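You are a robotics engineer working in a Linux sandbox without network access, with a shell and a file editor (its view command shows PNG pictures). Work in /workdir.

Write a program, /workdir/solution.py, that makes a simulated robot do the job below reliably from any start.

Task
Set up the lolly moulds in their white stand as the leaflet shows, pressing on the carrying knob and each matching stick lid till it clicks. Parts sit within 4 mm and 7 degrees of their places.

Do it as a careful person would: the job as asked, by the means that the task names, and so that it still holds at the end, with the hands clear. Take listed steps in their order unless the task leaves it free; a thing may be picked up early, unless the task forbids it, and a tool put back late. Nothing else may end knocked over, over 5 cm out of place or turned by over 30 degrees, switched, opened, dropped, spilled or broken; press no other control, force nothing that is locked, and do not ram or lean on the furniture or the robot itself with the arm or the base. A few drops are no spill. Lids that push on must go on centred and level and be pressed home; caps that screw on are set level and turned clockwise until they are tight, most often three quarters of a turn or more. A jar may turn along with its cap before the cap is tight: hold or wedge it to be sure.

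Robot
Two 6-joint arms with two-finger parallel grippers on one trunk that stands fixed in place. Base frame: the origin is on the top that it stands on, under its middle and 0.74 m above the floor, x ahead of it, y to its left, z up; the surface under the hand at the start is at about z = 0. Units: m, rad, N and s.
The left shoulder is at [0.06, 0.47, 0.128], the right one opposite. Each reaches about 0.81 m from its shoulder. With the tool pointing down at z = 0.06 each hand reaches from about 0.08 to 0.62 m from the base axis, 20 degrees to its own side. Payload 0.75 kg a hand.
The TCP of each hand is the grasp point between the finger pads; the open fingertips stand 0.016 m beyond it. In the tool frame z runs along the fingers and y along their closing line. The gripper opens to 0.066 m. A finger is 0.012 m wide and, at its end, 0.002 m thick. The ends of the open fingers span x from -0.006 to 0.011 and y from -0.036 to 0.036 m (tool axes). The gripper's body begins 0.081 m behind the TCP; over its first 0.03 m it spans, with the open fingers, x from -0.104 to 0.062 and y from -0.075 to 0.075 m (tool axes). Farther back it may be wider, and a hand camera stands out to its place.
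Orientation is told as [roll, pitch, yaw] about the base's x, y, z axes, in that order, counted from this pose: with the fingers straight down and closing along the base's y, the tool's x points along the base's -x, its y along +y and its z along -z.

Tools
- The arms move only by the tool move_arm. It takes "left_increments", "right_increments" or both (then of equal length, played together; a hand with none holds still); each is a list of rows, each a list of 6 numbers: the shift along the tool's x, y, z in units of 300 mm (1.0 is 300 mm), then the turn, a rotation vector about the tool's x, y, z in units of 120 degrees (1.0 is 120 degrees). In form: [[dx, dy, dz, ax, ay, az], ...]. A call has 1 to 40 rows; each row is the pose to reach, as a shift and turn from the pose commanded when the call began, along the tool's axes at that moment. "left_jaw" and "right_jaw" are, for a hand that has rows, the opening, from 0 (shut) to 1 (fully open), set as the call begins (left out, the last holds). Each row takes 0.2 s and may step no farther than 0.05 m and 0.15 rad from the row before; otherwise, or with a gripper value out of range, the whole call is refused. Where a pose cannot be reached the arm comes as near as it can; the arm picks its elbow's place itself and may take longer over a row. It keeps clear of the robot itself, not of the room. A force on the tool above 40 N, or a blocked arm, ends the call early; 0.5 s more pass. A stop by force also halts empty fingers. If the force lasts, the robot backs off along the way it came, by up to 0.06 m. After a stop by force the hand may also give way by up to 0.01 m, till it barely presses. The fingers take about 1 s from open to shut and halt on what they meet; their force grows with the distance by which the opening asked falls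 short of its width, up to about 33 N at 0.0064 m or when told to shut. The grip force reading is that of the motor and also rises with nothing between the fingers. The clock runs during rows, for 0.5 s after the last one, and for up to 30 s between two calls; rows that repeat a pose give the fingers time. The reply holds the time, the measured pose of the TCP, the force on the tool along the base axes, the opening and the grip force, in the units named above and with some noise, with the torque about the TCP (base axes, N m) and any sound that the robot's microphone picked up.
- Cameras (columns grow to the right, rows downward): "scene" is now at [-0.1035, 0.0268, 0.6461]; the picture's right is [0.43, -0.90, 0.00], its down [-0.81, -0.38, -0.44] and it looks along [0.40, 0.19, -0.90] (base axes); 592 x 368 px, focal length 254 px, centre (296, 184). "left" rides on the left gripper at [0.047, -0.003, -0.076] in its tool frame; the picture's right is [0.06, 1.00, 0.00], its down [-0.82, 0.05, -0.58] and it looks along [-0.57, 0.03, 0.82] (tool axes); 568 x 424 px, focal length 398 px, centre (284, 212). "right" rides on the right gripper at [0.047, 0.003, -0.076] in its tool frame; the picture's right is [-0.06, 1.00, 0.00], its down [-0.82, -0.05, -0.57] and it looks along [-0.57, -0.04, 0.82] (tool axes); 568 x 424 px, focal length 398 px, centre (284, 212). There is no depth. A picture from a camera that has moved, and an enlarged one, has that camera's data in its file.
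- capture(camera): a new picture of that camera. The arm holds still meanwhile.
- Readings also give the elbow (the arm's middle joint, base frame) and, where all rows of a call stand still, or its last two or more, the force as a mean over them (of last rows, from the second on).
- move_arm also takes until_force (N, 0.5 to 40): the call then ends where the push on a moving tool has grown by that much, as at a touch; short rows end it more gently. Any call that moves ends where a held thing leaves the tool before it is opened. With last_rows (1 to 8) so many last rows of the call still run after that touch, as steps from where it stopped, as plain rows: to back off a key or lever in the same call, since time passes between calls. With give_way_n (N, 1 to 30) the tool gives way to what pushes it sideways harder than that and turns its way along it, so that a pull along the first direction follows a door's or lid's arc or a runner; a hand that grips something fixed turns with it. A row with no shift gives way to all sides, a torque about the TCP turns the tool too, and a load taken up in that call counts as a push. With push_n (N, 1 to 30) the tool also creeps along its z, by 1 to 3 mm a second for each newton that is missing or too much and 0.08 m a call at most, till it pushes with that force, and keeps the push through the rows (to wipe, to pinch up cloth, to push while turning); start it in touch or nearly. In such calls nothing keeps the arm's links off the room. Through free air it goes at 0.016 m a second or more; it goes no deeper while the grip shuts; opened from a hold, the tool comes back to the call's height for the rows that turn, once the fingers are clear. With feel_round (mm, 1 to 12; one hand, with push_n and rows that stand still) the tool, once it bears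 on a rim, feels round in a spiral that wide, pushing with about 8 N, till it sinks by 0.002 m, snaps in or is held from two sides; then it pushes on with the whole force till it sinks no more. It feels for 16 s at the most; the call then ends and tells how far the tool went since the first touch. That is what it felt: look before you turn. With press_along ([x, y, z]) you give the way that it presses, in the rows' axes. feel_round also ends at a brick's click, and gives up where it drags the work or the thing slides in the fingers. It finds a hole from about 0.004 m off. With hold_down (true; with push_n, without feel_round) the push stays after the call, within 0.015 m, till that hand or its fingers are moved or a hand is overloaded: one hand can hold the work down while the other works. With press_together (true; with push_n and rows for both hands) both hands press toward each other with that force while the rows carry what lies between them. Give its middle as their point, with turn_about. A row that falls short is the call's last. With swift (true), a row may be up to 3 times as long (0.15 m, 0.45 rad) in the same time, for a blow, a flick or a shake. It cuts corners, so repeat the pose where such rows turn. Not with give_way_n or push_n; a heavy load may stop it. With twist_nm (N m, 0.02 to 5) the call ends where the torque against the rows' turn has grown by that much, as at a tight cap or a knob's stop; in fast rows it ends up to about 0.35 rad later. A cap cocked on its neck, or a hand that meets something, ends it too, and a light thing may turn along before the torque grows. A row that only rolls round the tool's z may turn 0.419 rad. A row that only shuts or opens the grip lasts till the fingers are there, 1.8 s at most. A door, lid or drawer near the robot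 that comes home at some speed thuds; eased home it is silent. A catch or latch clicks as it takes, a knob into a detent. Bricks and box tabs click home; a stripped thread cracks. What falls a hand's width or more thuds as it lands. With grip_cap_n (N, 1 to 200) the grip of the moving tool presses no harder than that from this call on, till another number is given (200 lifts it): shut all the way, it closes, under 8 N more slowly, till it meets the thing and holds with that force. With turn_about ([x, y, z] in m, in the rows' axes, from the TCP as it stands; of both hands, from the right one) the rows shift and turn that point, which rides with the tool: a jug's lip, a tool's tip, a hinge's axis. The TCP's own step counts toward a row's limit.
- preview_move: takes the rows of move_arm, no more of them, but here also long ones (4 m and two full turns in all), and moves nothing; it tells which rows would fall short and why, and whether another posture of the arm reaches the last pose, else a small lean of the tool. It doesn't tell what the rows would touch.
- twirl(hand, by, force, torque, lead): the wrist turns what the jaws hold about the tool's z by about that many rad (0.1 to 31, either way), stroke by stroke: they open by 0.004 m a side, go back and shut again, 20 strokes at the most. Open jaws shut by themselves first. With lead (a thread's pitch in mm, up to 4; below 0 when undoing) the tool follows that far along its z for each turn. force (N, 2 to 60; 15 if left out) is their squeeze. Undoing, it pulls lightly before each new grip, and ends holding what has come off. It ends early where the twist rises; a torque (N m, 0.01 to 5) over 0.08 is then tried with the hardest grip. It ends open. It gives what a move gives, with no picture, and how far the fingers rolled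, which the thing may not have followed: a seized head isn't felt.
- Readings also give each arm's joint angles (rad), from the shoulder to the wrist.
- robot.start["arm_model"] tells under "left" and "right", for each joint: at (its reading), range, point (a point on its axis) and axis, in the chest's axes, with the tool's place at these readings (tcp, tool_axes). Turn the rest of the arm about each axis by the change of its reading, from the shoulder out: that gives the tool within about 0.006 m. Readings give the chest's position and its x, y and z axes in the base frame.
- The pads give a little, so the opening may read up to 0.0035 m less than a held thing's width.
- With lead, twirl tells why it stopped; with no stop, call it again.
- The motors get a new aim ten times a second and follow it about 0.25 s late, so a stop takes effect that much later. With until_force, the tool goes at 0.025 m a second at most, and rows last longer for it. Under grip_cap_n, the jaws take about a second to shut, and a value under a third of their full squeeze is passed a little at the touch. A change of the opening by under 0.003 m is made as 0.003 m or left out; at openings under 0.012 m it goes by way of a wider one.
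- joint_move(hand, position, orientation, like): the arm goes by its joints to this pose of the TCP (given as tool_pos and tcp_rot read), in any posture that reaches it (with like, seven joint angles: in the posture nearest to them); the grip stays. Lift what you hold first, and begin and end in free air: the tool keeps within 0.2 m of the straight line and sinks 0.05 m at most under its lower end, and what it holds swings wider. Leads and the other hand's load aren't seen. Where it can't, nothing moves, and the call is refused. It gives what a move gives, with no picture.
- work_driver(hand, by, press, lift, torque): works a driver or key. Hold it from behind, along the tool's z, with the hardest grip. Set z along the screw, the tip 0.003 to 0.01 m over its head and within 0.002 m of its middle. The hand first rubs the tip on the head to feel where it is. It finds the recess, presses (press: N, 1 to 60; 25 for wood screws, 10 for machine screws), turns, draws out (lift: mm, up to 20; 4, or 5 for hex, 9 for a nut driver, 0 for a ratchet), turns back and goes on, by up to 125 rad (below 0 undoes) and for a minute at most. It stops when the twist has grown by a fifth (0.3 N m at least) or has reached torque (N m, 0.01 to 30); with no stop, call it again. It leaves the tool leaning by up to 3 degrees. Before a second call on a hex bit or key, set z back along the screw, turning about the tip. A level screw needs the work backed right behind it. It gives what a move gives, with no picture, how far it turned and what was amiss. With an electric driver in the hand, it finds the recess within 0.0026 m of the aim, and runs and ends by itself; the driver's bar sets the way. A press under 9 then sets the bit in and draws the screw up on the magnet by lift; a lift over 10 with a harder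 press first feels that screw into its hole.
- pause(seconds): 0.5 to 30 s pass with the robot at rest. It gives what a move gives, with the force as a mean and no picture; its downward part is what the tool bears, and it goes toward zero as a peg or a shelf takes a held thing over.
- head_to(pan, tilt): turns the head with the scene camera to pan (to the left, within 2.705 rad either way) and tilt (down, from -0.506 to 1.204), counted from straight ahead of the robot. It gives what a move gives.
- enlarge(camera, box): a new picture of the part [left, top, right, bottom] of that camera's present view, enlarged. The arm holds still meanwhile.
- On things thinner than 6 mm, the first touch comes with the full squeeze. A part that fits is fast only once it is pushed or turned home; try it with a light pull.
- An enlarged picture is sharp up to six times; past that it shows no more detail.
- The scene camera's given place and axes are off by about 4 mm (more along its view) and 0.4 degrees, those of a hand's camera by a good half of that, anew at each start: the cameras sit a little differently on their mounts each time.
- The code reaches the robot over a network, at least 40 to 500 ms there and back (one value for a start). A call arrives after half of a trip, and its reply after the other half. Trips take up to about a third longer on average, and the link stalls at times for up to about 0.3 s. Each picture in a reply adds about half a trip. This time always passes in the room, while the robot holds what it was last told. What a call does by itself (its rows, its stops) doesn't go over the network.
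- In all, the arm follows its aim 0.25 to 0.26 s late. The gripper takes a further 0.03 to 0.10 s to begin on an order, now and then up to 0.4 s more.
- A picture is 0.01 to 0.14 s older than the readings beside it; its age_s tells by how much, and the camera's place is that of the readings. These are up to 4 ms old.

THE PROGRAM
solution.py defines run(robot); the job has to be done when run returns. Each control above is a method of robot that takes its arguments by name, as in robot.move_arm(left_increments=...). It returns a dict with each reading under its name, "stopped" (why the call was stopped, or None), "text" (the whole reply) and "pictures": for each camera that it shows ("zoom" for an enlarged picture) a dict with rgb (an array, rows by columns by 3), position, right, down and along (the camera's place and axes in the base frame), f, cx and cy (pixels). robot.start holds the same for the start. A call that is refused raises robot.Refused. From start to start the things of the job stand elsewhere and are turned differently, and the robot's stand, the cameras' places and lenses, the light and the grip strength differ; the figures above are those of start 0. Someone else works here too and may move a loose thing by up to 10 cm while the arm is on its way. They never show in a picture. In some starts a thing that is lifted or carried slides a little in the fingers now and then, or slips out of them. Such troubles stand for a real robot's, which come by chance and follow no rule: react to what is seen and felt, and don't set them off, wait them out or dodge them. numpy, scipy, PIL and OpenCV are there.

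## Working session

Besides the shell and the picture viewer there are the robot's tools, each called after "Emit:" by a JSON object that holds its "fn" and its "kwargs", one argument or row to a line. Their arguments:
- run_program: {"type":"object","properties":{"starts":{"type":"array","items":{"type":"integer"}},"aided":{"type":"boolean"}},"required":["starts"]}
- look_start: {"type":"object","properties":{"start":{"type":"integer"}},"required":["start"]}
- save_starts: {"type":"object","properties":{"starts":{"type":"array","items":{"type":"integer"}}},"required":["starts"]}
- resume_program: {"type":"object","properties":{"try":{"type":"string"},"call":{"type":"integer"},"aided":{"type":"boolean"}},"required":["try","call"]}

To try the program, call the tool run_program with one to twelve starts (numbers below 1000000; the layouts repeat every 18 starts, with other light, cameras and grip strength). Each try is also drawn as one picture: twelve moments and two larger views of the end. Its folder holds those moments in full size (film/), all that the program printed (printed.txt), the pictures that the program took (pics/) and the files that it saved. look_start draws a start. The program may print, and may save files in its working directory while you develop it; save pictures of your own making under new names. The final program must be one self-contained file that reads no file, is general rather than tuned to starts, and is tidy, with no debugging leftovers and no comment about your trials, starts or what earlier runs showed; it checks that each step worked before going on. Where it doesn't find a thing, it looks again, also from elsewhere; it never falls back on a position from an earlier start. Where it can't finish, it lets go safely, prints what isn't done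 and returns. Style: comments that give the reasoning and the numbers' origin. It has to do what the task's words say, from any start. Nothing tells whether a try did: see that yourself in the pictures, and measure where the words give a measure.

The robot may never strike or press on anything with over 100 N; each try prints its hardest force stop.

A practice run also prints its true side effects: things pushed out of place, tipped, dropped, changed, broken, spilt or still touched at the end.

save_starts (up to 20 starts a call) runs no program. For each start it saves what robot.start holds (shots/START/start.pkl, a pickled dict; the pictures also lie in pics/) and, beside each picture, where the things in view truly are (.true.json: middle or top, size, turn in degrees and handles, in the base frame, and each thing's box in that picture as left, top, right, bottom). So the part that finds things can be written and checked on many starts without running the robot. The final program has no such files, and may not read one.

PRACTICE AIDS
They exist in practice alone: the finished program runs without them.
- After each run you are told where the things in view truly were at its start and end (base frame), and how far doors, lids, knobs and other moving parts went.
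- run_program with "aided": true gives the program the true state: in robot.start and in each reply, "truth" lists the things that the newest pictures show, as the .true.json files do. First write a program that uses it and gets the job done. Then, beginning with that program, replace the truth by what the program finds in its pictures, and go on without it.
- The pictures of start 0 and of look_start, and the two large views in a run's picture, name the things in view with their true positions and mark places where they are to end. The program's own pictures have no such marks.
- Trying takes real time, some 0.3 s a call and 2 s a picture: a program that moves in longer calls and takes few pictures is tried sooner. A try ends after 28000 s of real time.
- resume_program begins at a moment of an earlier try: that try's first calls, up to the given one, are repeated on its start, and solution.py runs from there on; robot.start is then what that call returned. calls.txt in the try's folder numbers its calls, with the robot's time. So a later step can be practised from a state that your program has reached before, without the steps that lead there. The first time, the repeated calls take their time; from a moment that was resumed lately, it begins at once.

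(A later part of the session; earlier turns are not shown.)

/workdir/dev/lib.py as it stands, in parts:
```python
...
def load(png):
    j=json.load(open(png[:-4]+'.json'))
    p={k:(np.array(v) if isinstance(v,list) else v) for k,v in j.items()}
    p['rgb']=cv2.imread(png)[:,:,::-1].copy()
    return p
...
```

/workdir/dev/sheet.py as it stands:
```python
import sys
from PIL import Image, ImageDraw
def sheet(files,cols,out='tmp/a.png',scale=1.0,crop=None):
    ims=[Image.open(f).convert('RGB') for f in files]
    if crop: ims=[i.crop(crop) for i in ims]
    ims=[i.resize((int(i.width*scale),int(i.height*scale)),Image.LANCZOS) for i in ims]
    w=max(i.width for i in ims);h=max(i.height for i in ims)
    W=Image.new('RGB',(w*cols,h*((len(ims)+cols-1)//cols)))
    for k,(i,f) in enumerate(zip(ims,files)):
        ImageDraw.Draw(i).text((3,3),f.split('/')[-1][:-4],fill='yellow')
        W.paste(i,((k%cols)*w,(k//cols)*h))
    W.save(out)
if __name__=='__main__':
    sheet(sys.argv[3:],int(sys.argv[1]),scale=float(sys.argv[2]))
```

```bash
cd /workdir && python3 -c "
import pickle,numpy as np
np.set_printoptions(precision=1,suppress=True,linewidth=170)
A=pickle.load(open('runs/007_start0/fr.pkl','rb'))
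n=len(A)//2
for a,b in zip(A[:n],A[n:]): print('%5.1f'%(a[0]*1000),np.array2string(a[1:7]*1000,formatter={'float':'{:6.1f}'.format}),np.array2string(b[1:7]*1000,formatter={'float':'{:6.1f}'.format}))
"; python3 dev/sheet.py 2 1 $(ls runs/007_start4/pics/*zoom.png | awk '{a[NR]=$0} END{print a[1],a[3],a[2],a[4]}'); cp tmp/a.png tmp/b.png; python3 dev/sheet.py 3 0.6 $(ls runs/007_start4/pics/*left.png | tail -3) $(ls runs/007_start4/pics/*right.png | tail -3)
```

```text
  4.0 [  -2.3    0.3   -2.6    9.1    2.4   -5.3] [  -0.5    9.2    1.3   14.2    6.4    4.4]
  8.0 [  -2.2    3.2    5.5   14.0    5.4   -5.6] [   2.2   13.9   -0.0   18.6   12.0    6.2]
 12.0 [   2.6    8.1    9.1   19.1    7.8   -1.3] [   6.1   17.0    4.6   22.2   14.2   11.3]
 16.0 [   4.6    9.6   15.4   23.2    9.9   -0.6] [  10.2   18.8   10.4   25.4   15.3   14.6]
 20.0 [  12.8   18.5   16.1   24.1   19.0   15.7] [  17.6   28.0   13.0   27.2   31.3   22.1]
 24.0 [  15.5   21.1   17.7   27.4   23.6   18.2] [  21.0   29.1   17.0   29.0   29.0   23.1]
 28.0 [  20.3   20.5   27.6   32.8   21.2   20.4] [  22.9   36.2   18.4   37.7   34.2   25.6]
 25.0 [  20.1   25.0   25.6   33.9   23.7   20.1] [  23.1   38.3   18.3   38.9   39.1   25.8]
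 22.0 [  20.7   24.7   26.5   31.9   20.1   21.8] [  22.9   39.9   15.7   35.7   32.3   25.9]
 19.0 [  21.8   24.2   26.9   27.9   19.3   23.3] [  22.8   39.5    7.4   30.9   37.2   24.8]
 16.0 [  20.9   24.6   25.5   24.7   15.4   21.5] [  16.5   39.2    7.9   32.1   32.1   18.3]
 13.0 [  15.3   24.3   23.3   22.4   15.0   18.2] [  15.1   39.6    6.3   30.3   28.5   17.0]
 10.0 [   9.1   23.5   21.2   21.9   13.0   12.0] [  12.6   38.9   -5.4   23.8   27.1   14.7]
  7.0 [   8.8   18.9   18.5   17.4    9.6    5.1] [   7.9   39.4   -6.4   23.0   15.7    9.1]
  4.0 [   5.8   18.0   13.3   14.3    6.6    4.3] [   7.1   38.8   -6.2   17.3   16.2    8.5]
  1.0 [   2.7   12.8   12.4   11.1    2.8    1.6] [   4.6   38.7   -7.2   13.8   12.4    6.6]
 -2.0 [   2.3    9.0    9.2    7.1   -2.2    1.6] [   0.3   38.5   -8.5   13.4   14.0    0.7]
 -5.0 [  -4.0    9.2   -2.1    7.0    4.9   -4.7] [  -2.1   32.5   -6.1    7.4    8.6   -2.5]
 -8.0 [  -4.8    6.1   -3.5    2.0   -2.6   -4.9] [  -9.1   28.9   -7.4    6.8    2.6   -7.3]
-11.0 [ -10.1    4.0   -3.9   -1.9  -12.1   -9.8] [  -8.8   28.3  -12.5    0.2    3.2   -7.5]
-14.0 [ -12.7    2.4   -8.6   -3.8   -9.9  -12.1] [ -14.0   25.4  -18.8    2.8    2.4  -13.0]
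-12.5 [ -12.6    3.1  -10.5   -4.8  -11.6  -11.9] [ -13.8   22.8  -16.4    1.8   -6.4  -12.6]
-11.0 [ -13.4    0.8  -10.0   -4.7  -13.8  -12.8] [ -13.9   22.4  -18.7    1.9   -5.7  -12.6]
 -9.5 [ -12.8    0.5  -10.4   -3.8   -8.1  -12.3] [ -13.8   22.0  -18.4    1.8   -5.6  -12.5]
 -8.0 [ -12.8   -0.4   -9.8   -1.8   -7.8  -12.5] [ -13.8   20.9  -17.3    3.8    3.4  -13.0]
 -6.5 [ -12.4   -0.1   -7.8   -1.8  -10.1  -12.1] [ -13.9   22.0  -19.4    5.8    9.4  -13.5]
 -5.0 [ -13.1    0.9   -7.9    2.1   -1.9  -13.2] [ -13.1   20.5  -16.9    5.0    6.4  -10.6]
 -3.5 [  -8.6    0.2   -7.5    2.1   -1.6   -8.8] [ -11.0   19.7  -11.8    5.4    2.2   -8.8]
 -2.0 [  -8.2    0.3   -7.3    2.1   -2.0   -8.4] [ -10.5   20.1  -12.1   10.7   11.1   -7.4]
  2.0 [  -3.3    3.5   -6.4    7.0    7.9   -6.0] [  -5.7   20.8  -11.4   14.5   11.6   -3.5]
  6.0 [   1.8    2.9    4.4   10.0    2.8   -2.2] [  -0.4   20.9  -10.0   15.0   17.1    1.5]
 10.0 [   4.6    7.9    4.5   15.3   10.4    8.2] [   4.2   24.0   -9.4   18.7   22.3    6.4]
 14.0 [   6.7    9.5    7.8   21.5   13.6    9.7] [   7.8   24.9   -2.5   22.4   20.3   11.1]
 14.0 [   6.9    9.1    8.8   21.5   12.9    9.8] [   8.1   26.5   -4.5   22.3   22.7   11.5]
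 14.0 [   7.1   10.3    8.2   21.5   14.2   10.1] [   8.2   26.0   -3.1   22.3   21.7   11.5]
```

View /workdir/tmp/b.png

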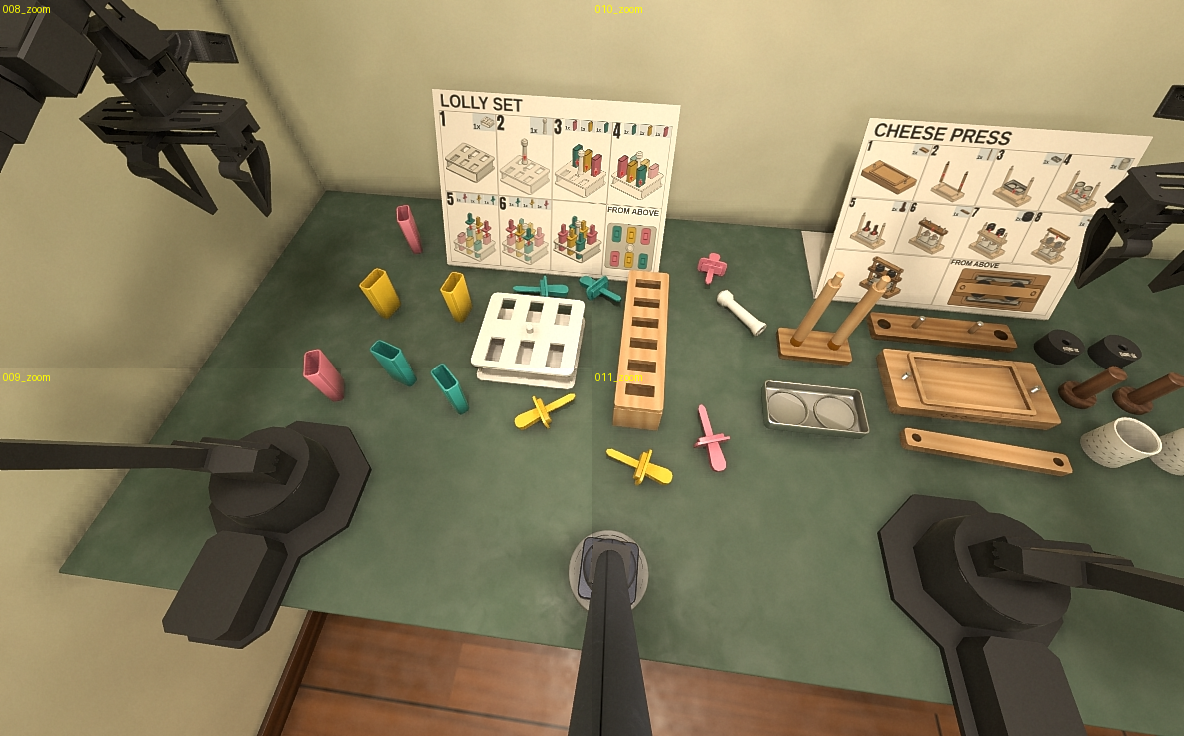

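```bash
cd /workdir && ls . src dev && cat src/p1_geom.py src/p2_shapes.py
```

```text
.:
dev
pics
runs
shots
solution.py
src
start0
tmp

dev:
armerr.py
armerr2.py
base0.py
chroma.py
colstats.py
fing.py
fing2.py
handshape.py
lib.py
shapefit.py
shapefit2.py
sheet.py
util.py

src:
p1_geom.py
p2_shapes.py
p3_view.py
p4_kin.py
import itertools

import cv2
import numpy as np
from scipy.spatial import ConvexHull
from scipy.spatial.transform import Rotation

MM = 0.001
DEG = np.pi / 180
X, Y, Z = np.eye(3)


# --------------------------------------------------------------------------------------
# Poses: 4 x 4 matrices that take a thing's own axes into the base frame
# --------------------------------------------------------------------------------------

def pose(rotation=np.eye(3), place=(0, 0, 0)):
    T = np.eye(4)
    T[:3, :3], T[:3, 3] = rotation, place
    return T


def shift(x, y, z):
    return pose(place=(x, y, z))


def turn(axis, angle=1.0):
    return pose(cv2.Rodrigues(np.asarray(axis, float) * angle)[0])


def inv(T):
    return pose(T[:3, :3].T, -T[:3, :3].T @ T[:3, 3])


def carry(T, points):
    return np.asarray(points) @ T[:3, :3].T + T[:3, 3]


def unit(v):
    return v / np.maximum(np.linalg.norm(v, axis=-1, keepdims=True), 1e-12)


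def rotvec(R):
    return Rotation.from_matrix(R[:3, :3]).as_rotvec()


def nudged(T, step):
    """T shifted by step[:3] and turned about its own origin by step[3:] (base axes)."""
    return pose(turn(step[3:])[:3, :3] @ T[:3, :3], T[:3, 3] + step[:3])


def between(A, B):
    """The step that nudges A into B."""
    return np.r_[B[:3, 3] - A[:3, 3], rotvec(B[:3, :3] @ A[:3, :3].T)]


def apart(A, B):
    """Distance and angle between two poses."""
    step = between(A, B)
    return np.linalg.norm(step[:3]), np.linalg.norm(step[3:])


def angle_between(a, b):
    return np.arccos(np.clip(np.dot(unit(a), unit(b)), -1, 1))


def yaw_of(T):
    return np.arctan2(T[1, 0], T[0, 0])


# --------------------------------------------------------------------------------------
# Shapes: unions of convex solids, with points along their edges for the edge fitter
# --------------------------------------------------------------------------------------

def along_segment(a, b, spacing):
    count = max(1, int(round(np.linalg.norm(b - a) / spacing)))
    return a + np.outer((np.arange(count) + 0.5) / count, b - a)


class Shape:
    """solids: point clouds, each standing for its convex hull. rims: (outline, depth) of
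    level rims, anticlockwise about +z, that show as lines inside the silhouette. A depth is
    the thickness of the plate round a hole: where its wall shows, the lower edge is the sharp one."""

    def __init__(self, solids, rims=(), spacing=2 * MM):
        self.corners = [np.asarray(points, float) for points in solids]
        self.spacing = spacing
        self.planes, edges = [], []
        for points in self.corners:
            hull = ConvexHull(points)
            self.planes.append(np.unique(hull.equations.round(7), axis=0))
            for i, j in ((i, j) for i, row in enumerate(hull.neighbors) for j in row if i < j):
                n1, n2 = hull.equations[i, :3], hull.equations[j, :3]
                if n1 @ n2 < 0.99995:
                    a, b = points[np.intersect1d(hull.simplices[i], hull.simplices[j])]
                    if np.linalg.norm(b - a) > 0.3 * spacing:
                        edges += [(p, unit(b - a), n1, n2) for p in along_segment(a, b, spacing)]
        self.edges = np.array(edges)
        lines = [(p, unit(b - a), np.cross(Z, unit(b - a)), depth * Z)
                 for rim, depth in rims for a, b in zip(rim, np.roll(rim, -1, 0))
                 if np.linalg.norm(b - a) > 0.3 * spacing for p in along_segment(a, b, spacing)]
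        self.lines = np.array(lines).reshape(-1, 4, 3)
        everything = np.vstack(self.corners)
        self.middle = (everything.min(0) + everything.max(0)) / 2
        self.radius = np.linalg.norm(everything - self.middle, axis=1).max()

    def blocks(self, eye, points, reach=1.0, grow=0.0):
        """Which of the rays from the eye to the points (times reach) pass through the shape?"""
        hit = np.zeros(len(points), bool)
        rays = points - eye
        for planes in self.planes:
            start = planes[:, :3] @ eye + planes[:, 3] - grow
            slope = rays @ planes[:, :3].T
            cut = -start / np.where(np.abs(slope) < 1e-12, 1e-12, slope)
            enter = np.where(slope < 0, cut, 0).max(1)
            leave = np.where(slope >= 0, cut, reach).min(1)
            hit |= enter < np.minimum(leave, reach)
        return hit

    def distance(self, points):
        """Distance of points from the shape (a lower bound near corners; negative inside)."""
        return np.min([(points @ p[:, :3].T + p[:, 3]).max(-1) for p in self.planes], axis=0)

    def outline(self, eye):
        """Points, tangents and outward directions of what an eye sees of the shape's edges,
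        and which of them lie on the silhouette."""
        point, tangent, n1, n2 = self.edges.transpose(1, 0, 2)
        view = eye - point
        keep = ((n1 * view).sum(1) > 0) != ((n2 * view).sum(1) > 0)
        point, tangent, view = point[keep], tangent[keep], view[keep]
        out = unit(np.cross(tangent, view))
        out *= np.sign((out * (n1 + n2)[keep]).sum(1))[:, None]
        # A point is on the silhouette if a ray just beside it misses the whole shape.
        keep = ~self.blocks(eye, point + 0.7 * MM * out, reach=10.0)
        point, tangent, out = point[keep], tangent[keep], out[keep]
        on_silhouette = np.ones(len(point), bool)
        if len(self.lines):
            p, t, wall, depth = self.lines.transpose(1, 0, 2)
            o = unit(np.cross(t, eye - p))
            keep = ((unit(eye - p)[:, 2] > 0.15) & ~self.blocks(eye, p + 0.3 * MM * Z)
                    & self.blocks(eye, p + 0.7 * MM * o, reach=10.0)
                    & self.blocks(eye, p - 0.7 * MM * o, reach=10.0))
            p = p - depth * (((eye - p) * wall).sum(1) > 0)[:, None]
            point, tangent = np.vstack([point, p[keep]]), np.vstack([tangent, t[keep]])
            out = np.vstack([out, o[keep]])
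            on_silhouette = np.r_[on_silhouette, np.zeros(keep.sum(), bool)]
        return point, tangent, out, on_silhouette


def oblong(width, length, radius, z, facets=3, middle=(0, 0)):
    """A rectangle with rounded corners at height z, anticlockwise."""
    points = []
    for quarter, (sx, sy) in enumerate(((1, 1), (-1, 1), (-1, -1), (1, -1))):
        for k in range(facets + 1 if radius else 1):
            a = (quarter + k / facets) * np.pi / 2
            points.append((middle[0] + sx * (width / 2 - radius) + radius * np.cos(a),
                           middle[1] + sy * (length / 2 - radius) + radius * np.sin(a), z))
    return np.array(points)


def ring(radius, z, facets=24):
    a = np.arange(facets) * 2 * np.pi / facets
    return np.c_[radius * np.cos(a), radius * np.sin(a), np.full(facets, z)]


def box(xs, ys, zs):
    return np.array(list(itertools.product(xs, ys, zs)), float)


def blade(thickness, profile):
    """A flat piece, thin along x; profile lists (half width, z)."""
    return np.array([(sx * thickness / 2, sy * w, z) for w, z in profile
                     for sx in (-1, 1) for sy in (-1, 1)])


# --------------------------------------------------------------------------------------
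# The parts of the set, in mm, measured by fitting these models to enlarged pictures
# --------------------------------------------------------------------------------------

def slab(width, length, radius, z0, z1):
    return np.vstack([oblong(width, length, radius, z0), oblong(width, length, radius, z1)])


def in_mm(solids, rims=(), spacing=1.5):
    return Shape([s * MM for s in solids], [(r * MM, d * MM) for r, d in rims], spacing * MM)


# The stand: origin under its middle, x along the rows. Its floor's edge is too dark to
# show, so the model has only the floor's upper face.
FLOOR_Z, DECK_Z, STUD_Z = 6 * MM, 50 * MM, 63 * MM
SLOTS = [(50 * column, 43 * row) for row in (1, -1) for column in (-1, 0, 1)]
STAND = in_mm([slab(168, 156, 11, 44.5, 50), slab(168, 156, 11, 5.3, 6.2),
               np.vstack([ring(6, 50, 16), ring(6, 62, 16), ring(5, 63, 16)]),
               box((-79, -75), (-70, 70), (6, 45)), box((75, 79), (-70, 70), (6, 45))],
              [(oblong(24.7, 48.5, 0, 50, middle=slot), 5.5) for slot in SLOTS]
              + [(oblong(168, 156, 11, 50), 0)], spacing=2.5)

# A mould: origin in the middle of its bottom, thin along x. It tapers, so its bottom
# enters a slot with 1.5 to 2 mm to spare all round.
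MOULD_H = 85 * MM
MOULD = in_mm([np.vstack([oblong(24, 48, 5, 85), oblong(20.5, 45.3, 6, 0)])],
              [(oblong(24, 48, 5, 85), 0), (oblong(20, 44, 4, 85), 0)])

# A lid: origin in the middle of its plate's underside, z towards the handle, thin along x.
# The solids are plate, plug, stick and handle; the plug has 2 mm to spare in a mould.
LID = in_mm([slab(30, 54, 8, 0, 3.5), slab(16.3, 40, 3, -7, 0),
             blade(3.3, [(5.3, 0), (5.3, -52.5), (2, -58.2)]),
             blade(11.4, [(8, 3.5), (10.8, 35.8), (8.9, 42.7), (4.3, 45.6), (0, 45.8)])])

# The knob: origin in the middle of its foot, which has the hole for the stud.
KNOB_PROFILE = [(13.3, 0), (13.3, 4.8), (10, 15), (8, 78.8), (14, 86), (14, 98), (9.2, 103)]
KNOB = in_mm([np.vstack([ring(*a), ring(*b)]) for a, b in zip(KNOB_PROFILE, KNOB_PROFILE[1:])])
```

```bash
cd /workdir && cat src/p3_view.py src/p4_kin.py && cat dev/lib.py
```

```text
# --------------------------------------------------------------------------------------
# Pictures: colour classes, and fitting a shape's edges to them
# --------------------------------------------------------------------------------------

def ramp(x, zero, one):
    return np.clip((x - zero) / (one - zero), 0, 1)


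def sample(image, uv):
    """The image at picture points (pixel k has its middle at k + 0.5)."""
    uv = (np.asarray(uv) - 0.5).astype(np.float32)
    flat = uv.reshape(-1, uv.shape[-2], 2)
    got = cv2.remap(image, flat[..., 0], flat[..., 1], cv2.INTER_LINEAR,
                    borderMode=cv2.BORDER_REPLICATE)
    return got.reshape(uv.shape[:-1] + image.shape[2:])


class View:
    """A picture with its camera. tone is the table mat's (red, blue, brightness) as this
    camera last saw it: the mat serves as the grey card against colour casts."""

    def __init__(self, picture, tone=(-0.10, -0.24, 80.0)):
        axes = np.c_[picture["right"], picture["down"], picture["along"]]
        self.T = pose(Rotation.from_matrix(axes).as_matrix(), picture["position"])
        self.f, self.centre = picture["f"], np.array([picture["cx"], picture["cy"]])
        self.rgb = cv2.GaussianBlur(picture["rgb"].astype(np.float32), (0, 0), 0.7)
        self.size = np.array(self.rgb.shape[1::-1])
        logs = np.log(self.rgb + 6)  # the 6 keeps grain in the dark from looking like colour
        red, blue, green = logs[..., 0] - logs[..., 1], logs[..., 2] - logs[..., 1], self.rgb[..., 1]
        mat = ((np.abs(red + 0.14) < 0.14) & (np.abs(blue + 0.24) < 0.2) & (red + blue < -0.22)
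               & (green > 50) & (green < 135))
        if mat.mean() > 0.12:
            tone = tuple(float(np.median(channel[mat])) for channel in (red, blue, green))
        self.tone = tone
        # Log colour ratios against white; the mat lies at (-0.16, -0.12) from it.
        self.red, self.blue = red - tone[0] - 0.16, blue - tone[1] - 0.12
        self.light = self.rgb.max(2) / tone[2]
        self.maps = {}

    @property
    def eye(self):
        return self.T[:3, 3]

    def colour(self, name):
        """How surely each pixel has this colour, from 0 to 1. The limits lie in the gaps
        between the clusters that the things form in the plane of the two ratios."""
        if name not in self.maps:
            r, b, v = self.red, self.blue, self.light
            yellow_side = 0.14 - 0.12 * b - r
            rule = {
                "pink": lambda: ramp(r, 0.10, 0.22) * ramp(b, -0.10, -0.02) * ramp(v, 0.35, 0.5),
                "teal": lambda: ramp(r, -0.25, -0.38) * ramp(b, -0.40, -0.28),
                "yellow": lambda: ramp(b, -0.38, -0.58) * ramp(yellow_side, -0.03, 0.03),
                "wood": lambda: ramp(r, 0.06, 0.14) * ramp(b, -0.08, -0.16)
                * np.maximum(ramp(yellow_side, 0.03, -0.03), ramp(b, -0.45, -0.3)),
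                "white": lambda: ramp(np.abs(r), 0.17, 0.11) * ramp(np.abs(b), 0.24, 0.14)
                * ramp(v, 1.15, 1.6),
                "mat": lambda: ramp(np.abs(r + 0.16), 0.13, 0.08) * ramp(np.abs(b + 0.16), 0.24, 0.16)
                * ramp(v, 1.9, 1.6),
                "black": lambda: ramp(v, 0.85, 0.6) * ramp(r, -0.13, -0.07) * ramp(r, 0.35, 0.22)
                * ramp(b, -0.45, -0.3),
            }[name]
            self.maps[name] = rule().astype(np.float32)
        return self.maps[name]

    def depth(self, points):
        return (np.asarray(points) - self.eye) @ self.T[:3, 2]

    def project(self, points):
        local = (np.asarray(points) - self.eye) @ self.T[:3, :3]
        return self.centre + self.f * local[..., :2] / np.maximum(local[..., 2:], 1e-4)

    def shows(self, points, margin=0):
        uv = self.project(points)
        return (self.depth(points) > 0.015) & (uv > margin).all(-1) & (uv < self.size - margin).all(-1)

    def on_level(self, uv, z):
        """Where the rays of picture points meet the level z."""
        uv = np.asarray(uv, float)
        rays = np.concatenate([(uv - self.centre) / self.f, np.ones(uv.shape[:-1] + (1,))], -1)
        rays = rays @ self.T[:3, :3].T
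        return self.eye + rays * ((z - self.eye[2]) / np.minimum(rays[..., 2:], -1e-3))

    def silhouette(self, shape, T, corner=(0, 0), size=None, scale=1.0):
        size = self.size if size is None else size
        mask = np.zeros((int(size[1]), int(size[0])), np.uint8)
        for points in shape.corners:
            points = carry(T, points)
            points = points[self.depth(points) > 0.01]
            if len(points) > 2:
                uv = np.clip((self.project(points) - corner) * scale - 0.5, -2e4, 2e4)
                cv2.fillConvexPoly(mask, cv2.convexHull((uv * 16).astype(np.int32)), 1, shift=4)
        return mask


def find_edges(view, shape, T, colour, reach, covers):
    """Looks to both sides of the shape's expected edges, up to reach (m), for the picture's.
    Gives the shape's points, the picture normals, the found places, and their weights."""
    point, tangent, out, on_silhouette = shape.outline(carry(inv(T), view.eye))
    world = carry(T, point)
    keep = view.shows(world, 3)
    for cover, T_cover in covers:
        if keep.any():
            local = inv(T_cover)
            keep[keep] = ~cover.blocks(carry(local, view.eye), carry(local, world[keep]), grow=1 * MM)
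    if keep.sum() < 4:
        return None
    point, world, on_silhouette = point[keep], world[keep], on_silhouette[keep]
    uv = view.project(world)
    way = unit(view.project(world + 1e-4 * tangent[keep] @ T[:3, :3].T) - uv)
    normal = way[:, ::-1] * (1, -1)
    normal *= np.sign(((view.project(world + 1e-4 * out[keep] @ T[:3, :3].T) - uv) * normal).sum(1))[:, None]

    span = np.clip(reach * view.f / np.median(view.depth(world)), 2.0, 45.0)
    steps = np.arange(-int(span) - 3, int(span) + 4)
    line = uv[:, None] + steps[None, :, None] * normal[:, None]
    rgb = sum(sample(view.rgb, line + k * way[:, None]) for k in (-1, 0, 1)) / 3
    change = np.linalg.norm(rgb[:, 4:-2] - rgb[:, 2:-4], axis=2)
    own = sample(view.colour(colour), line)
    inside, outside = np.maximum(own[:, :-6], own[:, 1:-5]), np.minimum(own[:, 6:], own[:, 5:-1])
    # A silhouette has the thing's colour inside and, as a rule, another outside.
    likely = np.where(on_silhouette[:, None], (0.03 + inside) * (1.15 - outside),
                      np.maximum(own[:, :-6], own[:, 6:]))
    peak = np.zeros(change.shape, bool)
    peak[:, 1:-1] = (change[:, 1:-1] >= change[:, :-2]) & (change[:, 1:-1] > change[:, 2:])
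    clear = ramp(change, 3, 22) * likely * peak
    offsets = steps[3:-3]
    best = (clear * change ** 0.3 * np.exp(-0.5 * (offsets / (0.7 * span)) ** 2)).argmax(1)
    rows, best = np.arange(len(best)), np.clip(best, 1, len(offsets) - 2)
    before, top, after = (change[rows, best + k] for k in (-1, 0, 1))
    fine = np.clip(0.5 * (before - after) / np.minimum(before - 2 * top + after, -1e-6), -0.5, 0.5)
    return point, normal, uv + (offsets[best] + fine)[:, None] * normal, np.minimum(clear[rows, best], 1)


def spread(place, angle, axes=np.eye(3)):
    """The information matrix for these standard deviations (m, rad) along the given axes."""
    weights = np.diag(1 / np.r_[np.broadcast_to(place, 3), np.broadcast_to(angle, 3)] ** 2)
    both = np.kron(np.eye(2), axes)
    return both @ weights @ both.T


class Fit:
    """T: the pose. seen: the length of edge that was matched. share: that as a part of the
    length which should show. info: what the pictures tell about the pose."""

    def __init__(self, T, seen=0.0, share=0.0, info=np.zeros((6, 6))):
        self.T, self.seen, self.share, self.info = T, seen, share, info


def edge_equations(view, T, found, tolerance):
    """Misfits (m, at the thing), their derivatives by a nudge of T, and their weights."""
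    point, normal, target, weight = found
    world = carry(T, point)
    uv, depth = view.project(world), view.depth(world)
    misfit = ((uv - target) * normal).sum(1) * depth / view.f
    slope = np.c_[normal, -((uv - view.centre) * normal).sum(1) / view.f] @ view.T[:3, :3].T
    limit = np.maximum(tolerance, 1.2 * depth / view.f)
    weight = weight / (1 + (misfit / limit) ** 2) ** 2
    return misfit, np.c_[slope, np.cross(world - T[:3, 3], slope)], weight, limit


def fit(views, shape, T, colour, prior, covers=(), reaches=(5 * MM, 3 * MM, 1.5 * MM, 1 * MM), about=None):
    """The pose near T whose edges best match the views. prior is the information held
    beforehand, about the pose 'about' (T if left out); covers are (shape, pose) in the way."""
    about = T if about is None else about
    result = Fit(T)
    for reach in reaches:
        found = [(view, find_edges(view, shape, T, colour, reach, covers)) for view in views]
        found = [(view, edges) for view, edges in found if edges is not None]
        if not found:
            return Fit(T)
        for tolerance in reach * np.array([1.0, 0.7, 0.5, 0.4]):
            info, pull, matched, shown = np.zeros((6, 6)), np.zeros(6), 0.0, 0
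            for view, edges in found:
                misfit, slope, weight, limit = edge_equations(view, T, edges, tolerance)
                matched += ((np.abs(misfit) < 1.5 * limit) & (edges[3] > 0.1)).sum()
                shown += len(misfit)
                # Neighbouring points err alike, so each counts as good to 0.7 mm only.
                weight = weight / (0.7 * MM) ** 2
                info += slope.T @ (slope * weight[:, None])
                pull -= slope.T @ (misfit * weight)
            T = nudged(T, np.linalg.solve(info + prior, pull - prior @ between(about, T)))
        result = Fit(T, matched * shape.spacing, matched / shown, info)
    return result


# --------------------------------------------------------------------------------------
# Arm kinematics. Lengths and ranges are those of robot.start["arm_model"]; the six angles
# are waist, shoulder, elbow, forearm roll, wrist pitch, tool roll, all right-handed.
# --------------------------------------------------------------------------------------

SHOULDER = {"left": np.array([0.06, 0.47, 0.128]), "right": np.array([0.06, -0.47, 0.128])}
READING_SIGN = {"left": np.array([-1, 1, 1, -1, 1, -1]), "right": np.ones(6)}
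UPPER_ARM, FOREARM, WRIST_TO_TCP = np.array([0.06, 0, 0.30]), 0.30, 0.20
LOWEST = np.array([-3.054, -1.815, 0.035, -3.054, -1.832, -3.054])
HIGHEST = np.array([3.054, 1.221, 3.106, 3.054, 2.199, 3.054])
TOOL_DOWN = np.diag([-1.0, 1.0, -1.0])


def about_y(a):
    c, s = np.cos(a), np.sin(a)
    return np.array([[c, 0, s], [0, 1, 0], [-s, 0, c]])


def about_z(a):
    c, s = np.cos(a), np.sin(a)
    return np.array([[c, -s, 0], [s, c, 0], [0, 0, 1]])


def chain(side, q):
    """The tool's pose, and a point and the direction of each joint's axis."""
    waist = about_z(q[0])
    elbow = SHOULDER[side] + waist @ about_y(q[1]) @ UPPER_ARM
    forearm = waist @ about_y(q[1] + q[2])
    wrist = elbow + FOREARM * forearm[:, 2]
    hand = forearm @ about_z(q[3]) @ about_y(q[4])
    tool = pose(hand @ about_z(q[5]), wrist + WRIST_TO_TCP * hand[:, 2])
    return (tool, np.array([SHOULDER[side], SHOULDER[side], elbow, wrist, wrist, wrist]),
            np.array([Z, waist[:, 1], waist[:, 1], forearm[:, 2], hand[:, 1], hand[:, 2]]))


def jacobian(side, q):
    tool, points, axes = chain(side, q)
    return np.vstack([np.cross(axes, tool[:3, 3] - points).T, axes.T])


def solve_arm(side, T):
    """The angles for a tool pose, facing it with the elbow up and the wrist bent downwards
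    (the one posture that this program uses), or None if it is too far or too near."""
    wrist = T[:3, 3] - WRIST_TO_TCP * T[:3, 2] - SHOULDER[side]
    upper, span = np.hypot(UPPER_ARM[0], UPPER_ARM[2]), np.sqrt(wrist @ wrist)
    cosine = (span ** 2 - upper ** 2 - FOREARM ** 2) / (2 * upper * FOREARM)
    if abs(cosine) >= 1:
        return None
    bend, offset = np.arccos(cosine), np.arctan2(UPPER_ARM[0], UPPER_ARM[2])
    waist = np.arctan2(wrist[1], wrist[0])
    shoulder = (np.arctan2(np.hypot(wrist[0], wrist[1]), wrist[2]) - offset
                - np.arctan2(FOREARM * np.sin(bend), upper + FOREARM * cosine))
    R = (about_z(waist) @ about_y(shoulder + bend + offset)).T @ T[:3, :3]
    return np.array([waist, shoulder, bend + offset, np.arctan2(R[1, 2], R[0, 2]),
                     np.arccos(np.clip(R[2, 2], -1, 1)), np.arctan2(R[2, 1], -R[2, 0])])
import sys,glob,os,json,pickle
_here=os.path.dirname(os.path.abspath(__file__))
for _f in sorted(glob.glob(_here+'/../src/p*.py')): exec(compile(open(_f).read(),_f,'exec'))
def load(png):
    j=json.load(open(png[:-4]+'.json'))
    p={k:(np.array(v) if isinstance(v,list) else v) for k,v in j.items()}
    p['rgb']=cv2.imread(png)[:,:,::-1].copy()
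    return p
def truth_pose(t,mid):
    T=turn(Z,t['yaw']*DEG)@turn(Y,t['tilt']*DEG)
    T[:3,3]=np.array(t['centre'])-T[:3,:3]@mid
    return T
def canvas(v,k=1):
    im=v.rgb.clip(0,255).astype(np.uint8)
    return cv2.resize(im,None,fx=k,fy=k,interpolation=cv2.INTER_CUBIC) if k!=1 else im.copy()
def draw(v,shape,T,im,col=(255,0,0)):
    k=im.shape[1]/v.size[0]
    P,_,_,s=shape.outline(carry(inv(T),v.eye))
    W=carry(T,P); ok=v.depth(W)>0.01
    for (u,w),q in zip(v.project(W[ok])*k,s[ok]):
        if 1<=u<im.shape[1] and 0<=w<im.shape[0]: im[int(w),int(u)]=col if q else (0,0,255); im[int(w),int(u)-1]=col if q else (0,0,255)
    return im
def save(ims,cols=1,name='tmp/a.png'):
    h=max(i.shape[0] for i in ims); w=max(i.shape[1] for i in ims); rows=(len(ims)+cols-1)//cols
    W=np.zeros((h*rows,w*cols,3),np.uint8)
    for k,i in enumerate(ims): W[(k//cols)*h:(k//cols)*h+i.shape[0],(k%cols)*w:(k%cols)*w+i.shape[1]]=i
    cv2.imwrite(name,W[:,:,::-1])
np.set_printoptions(precision=2,suppress=True,linewidth=170)
```

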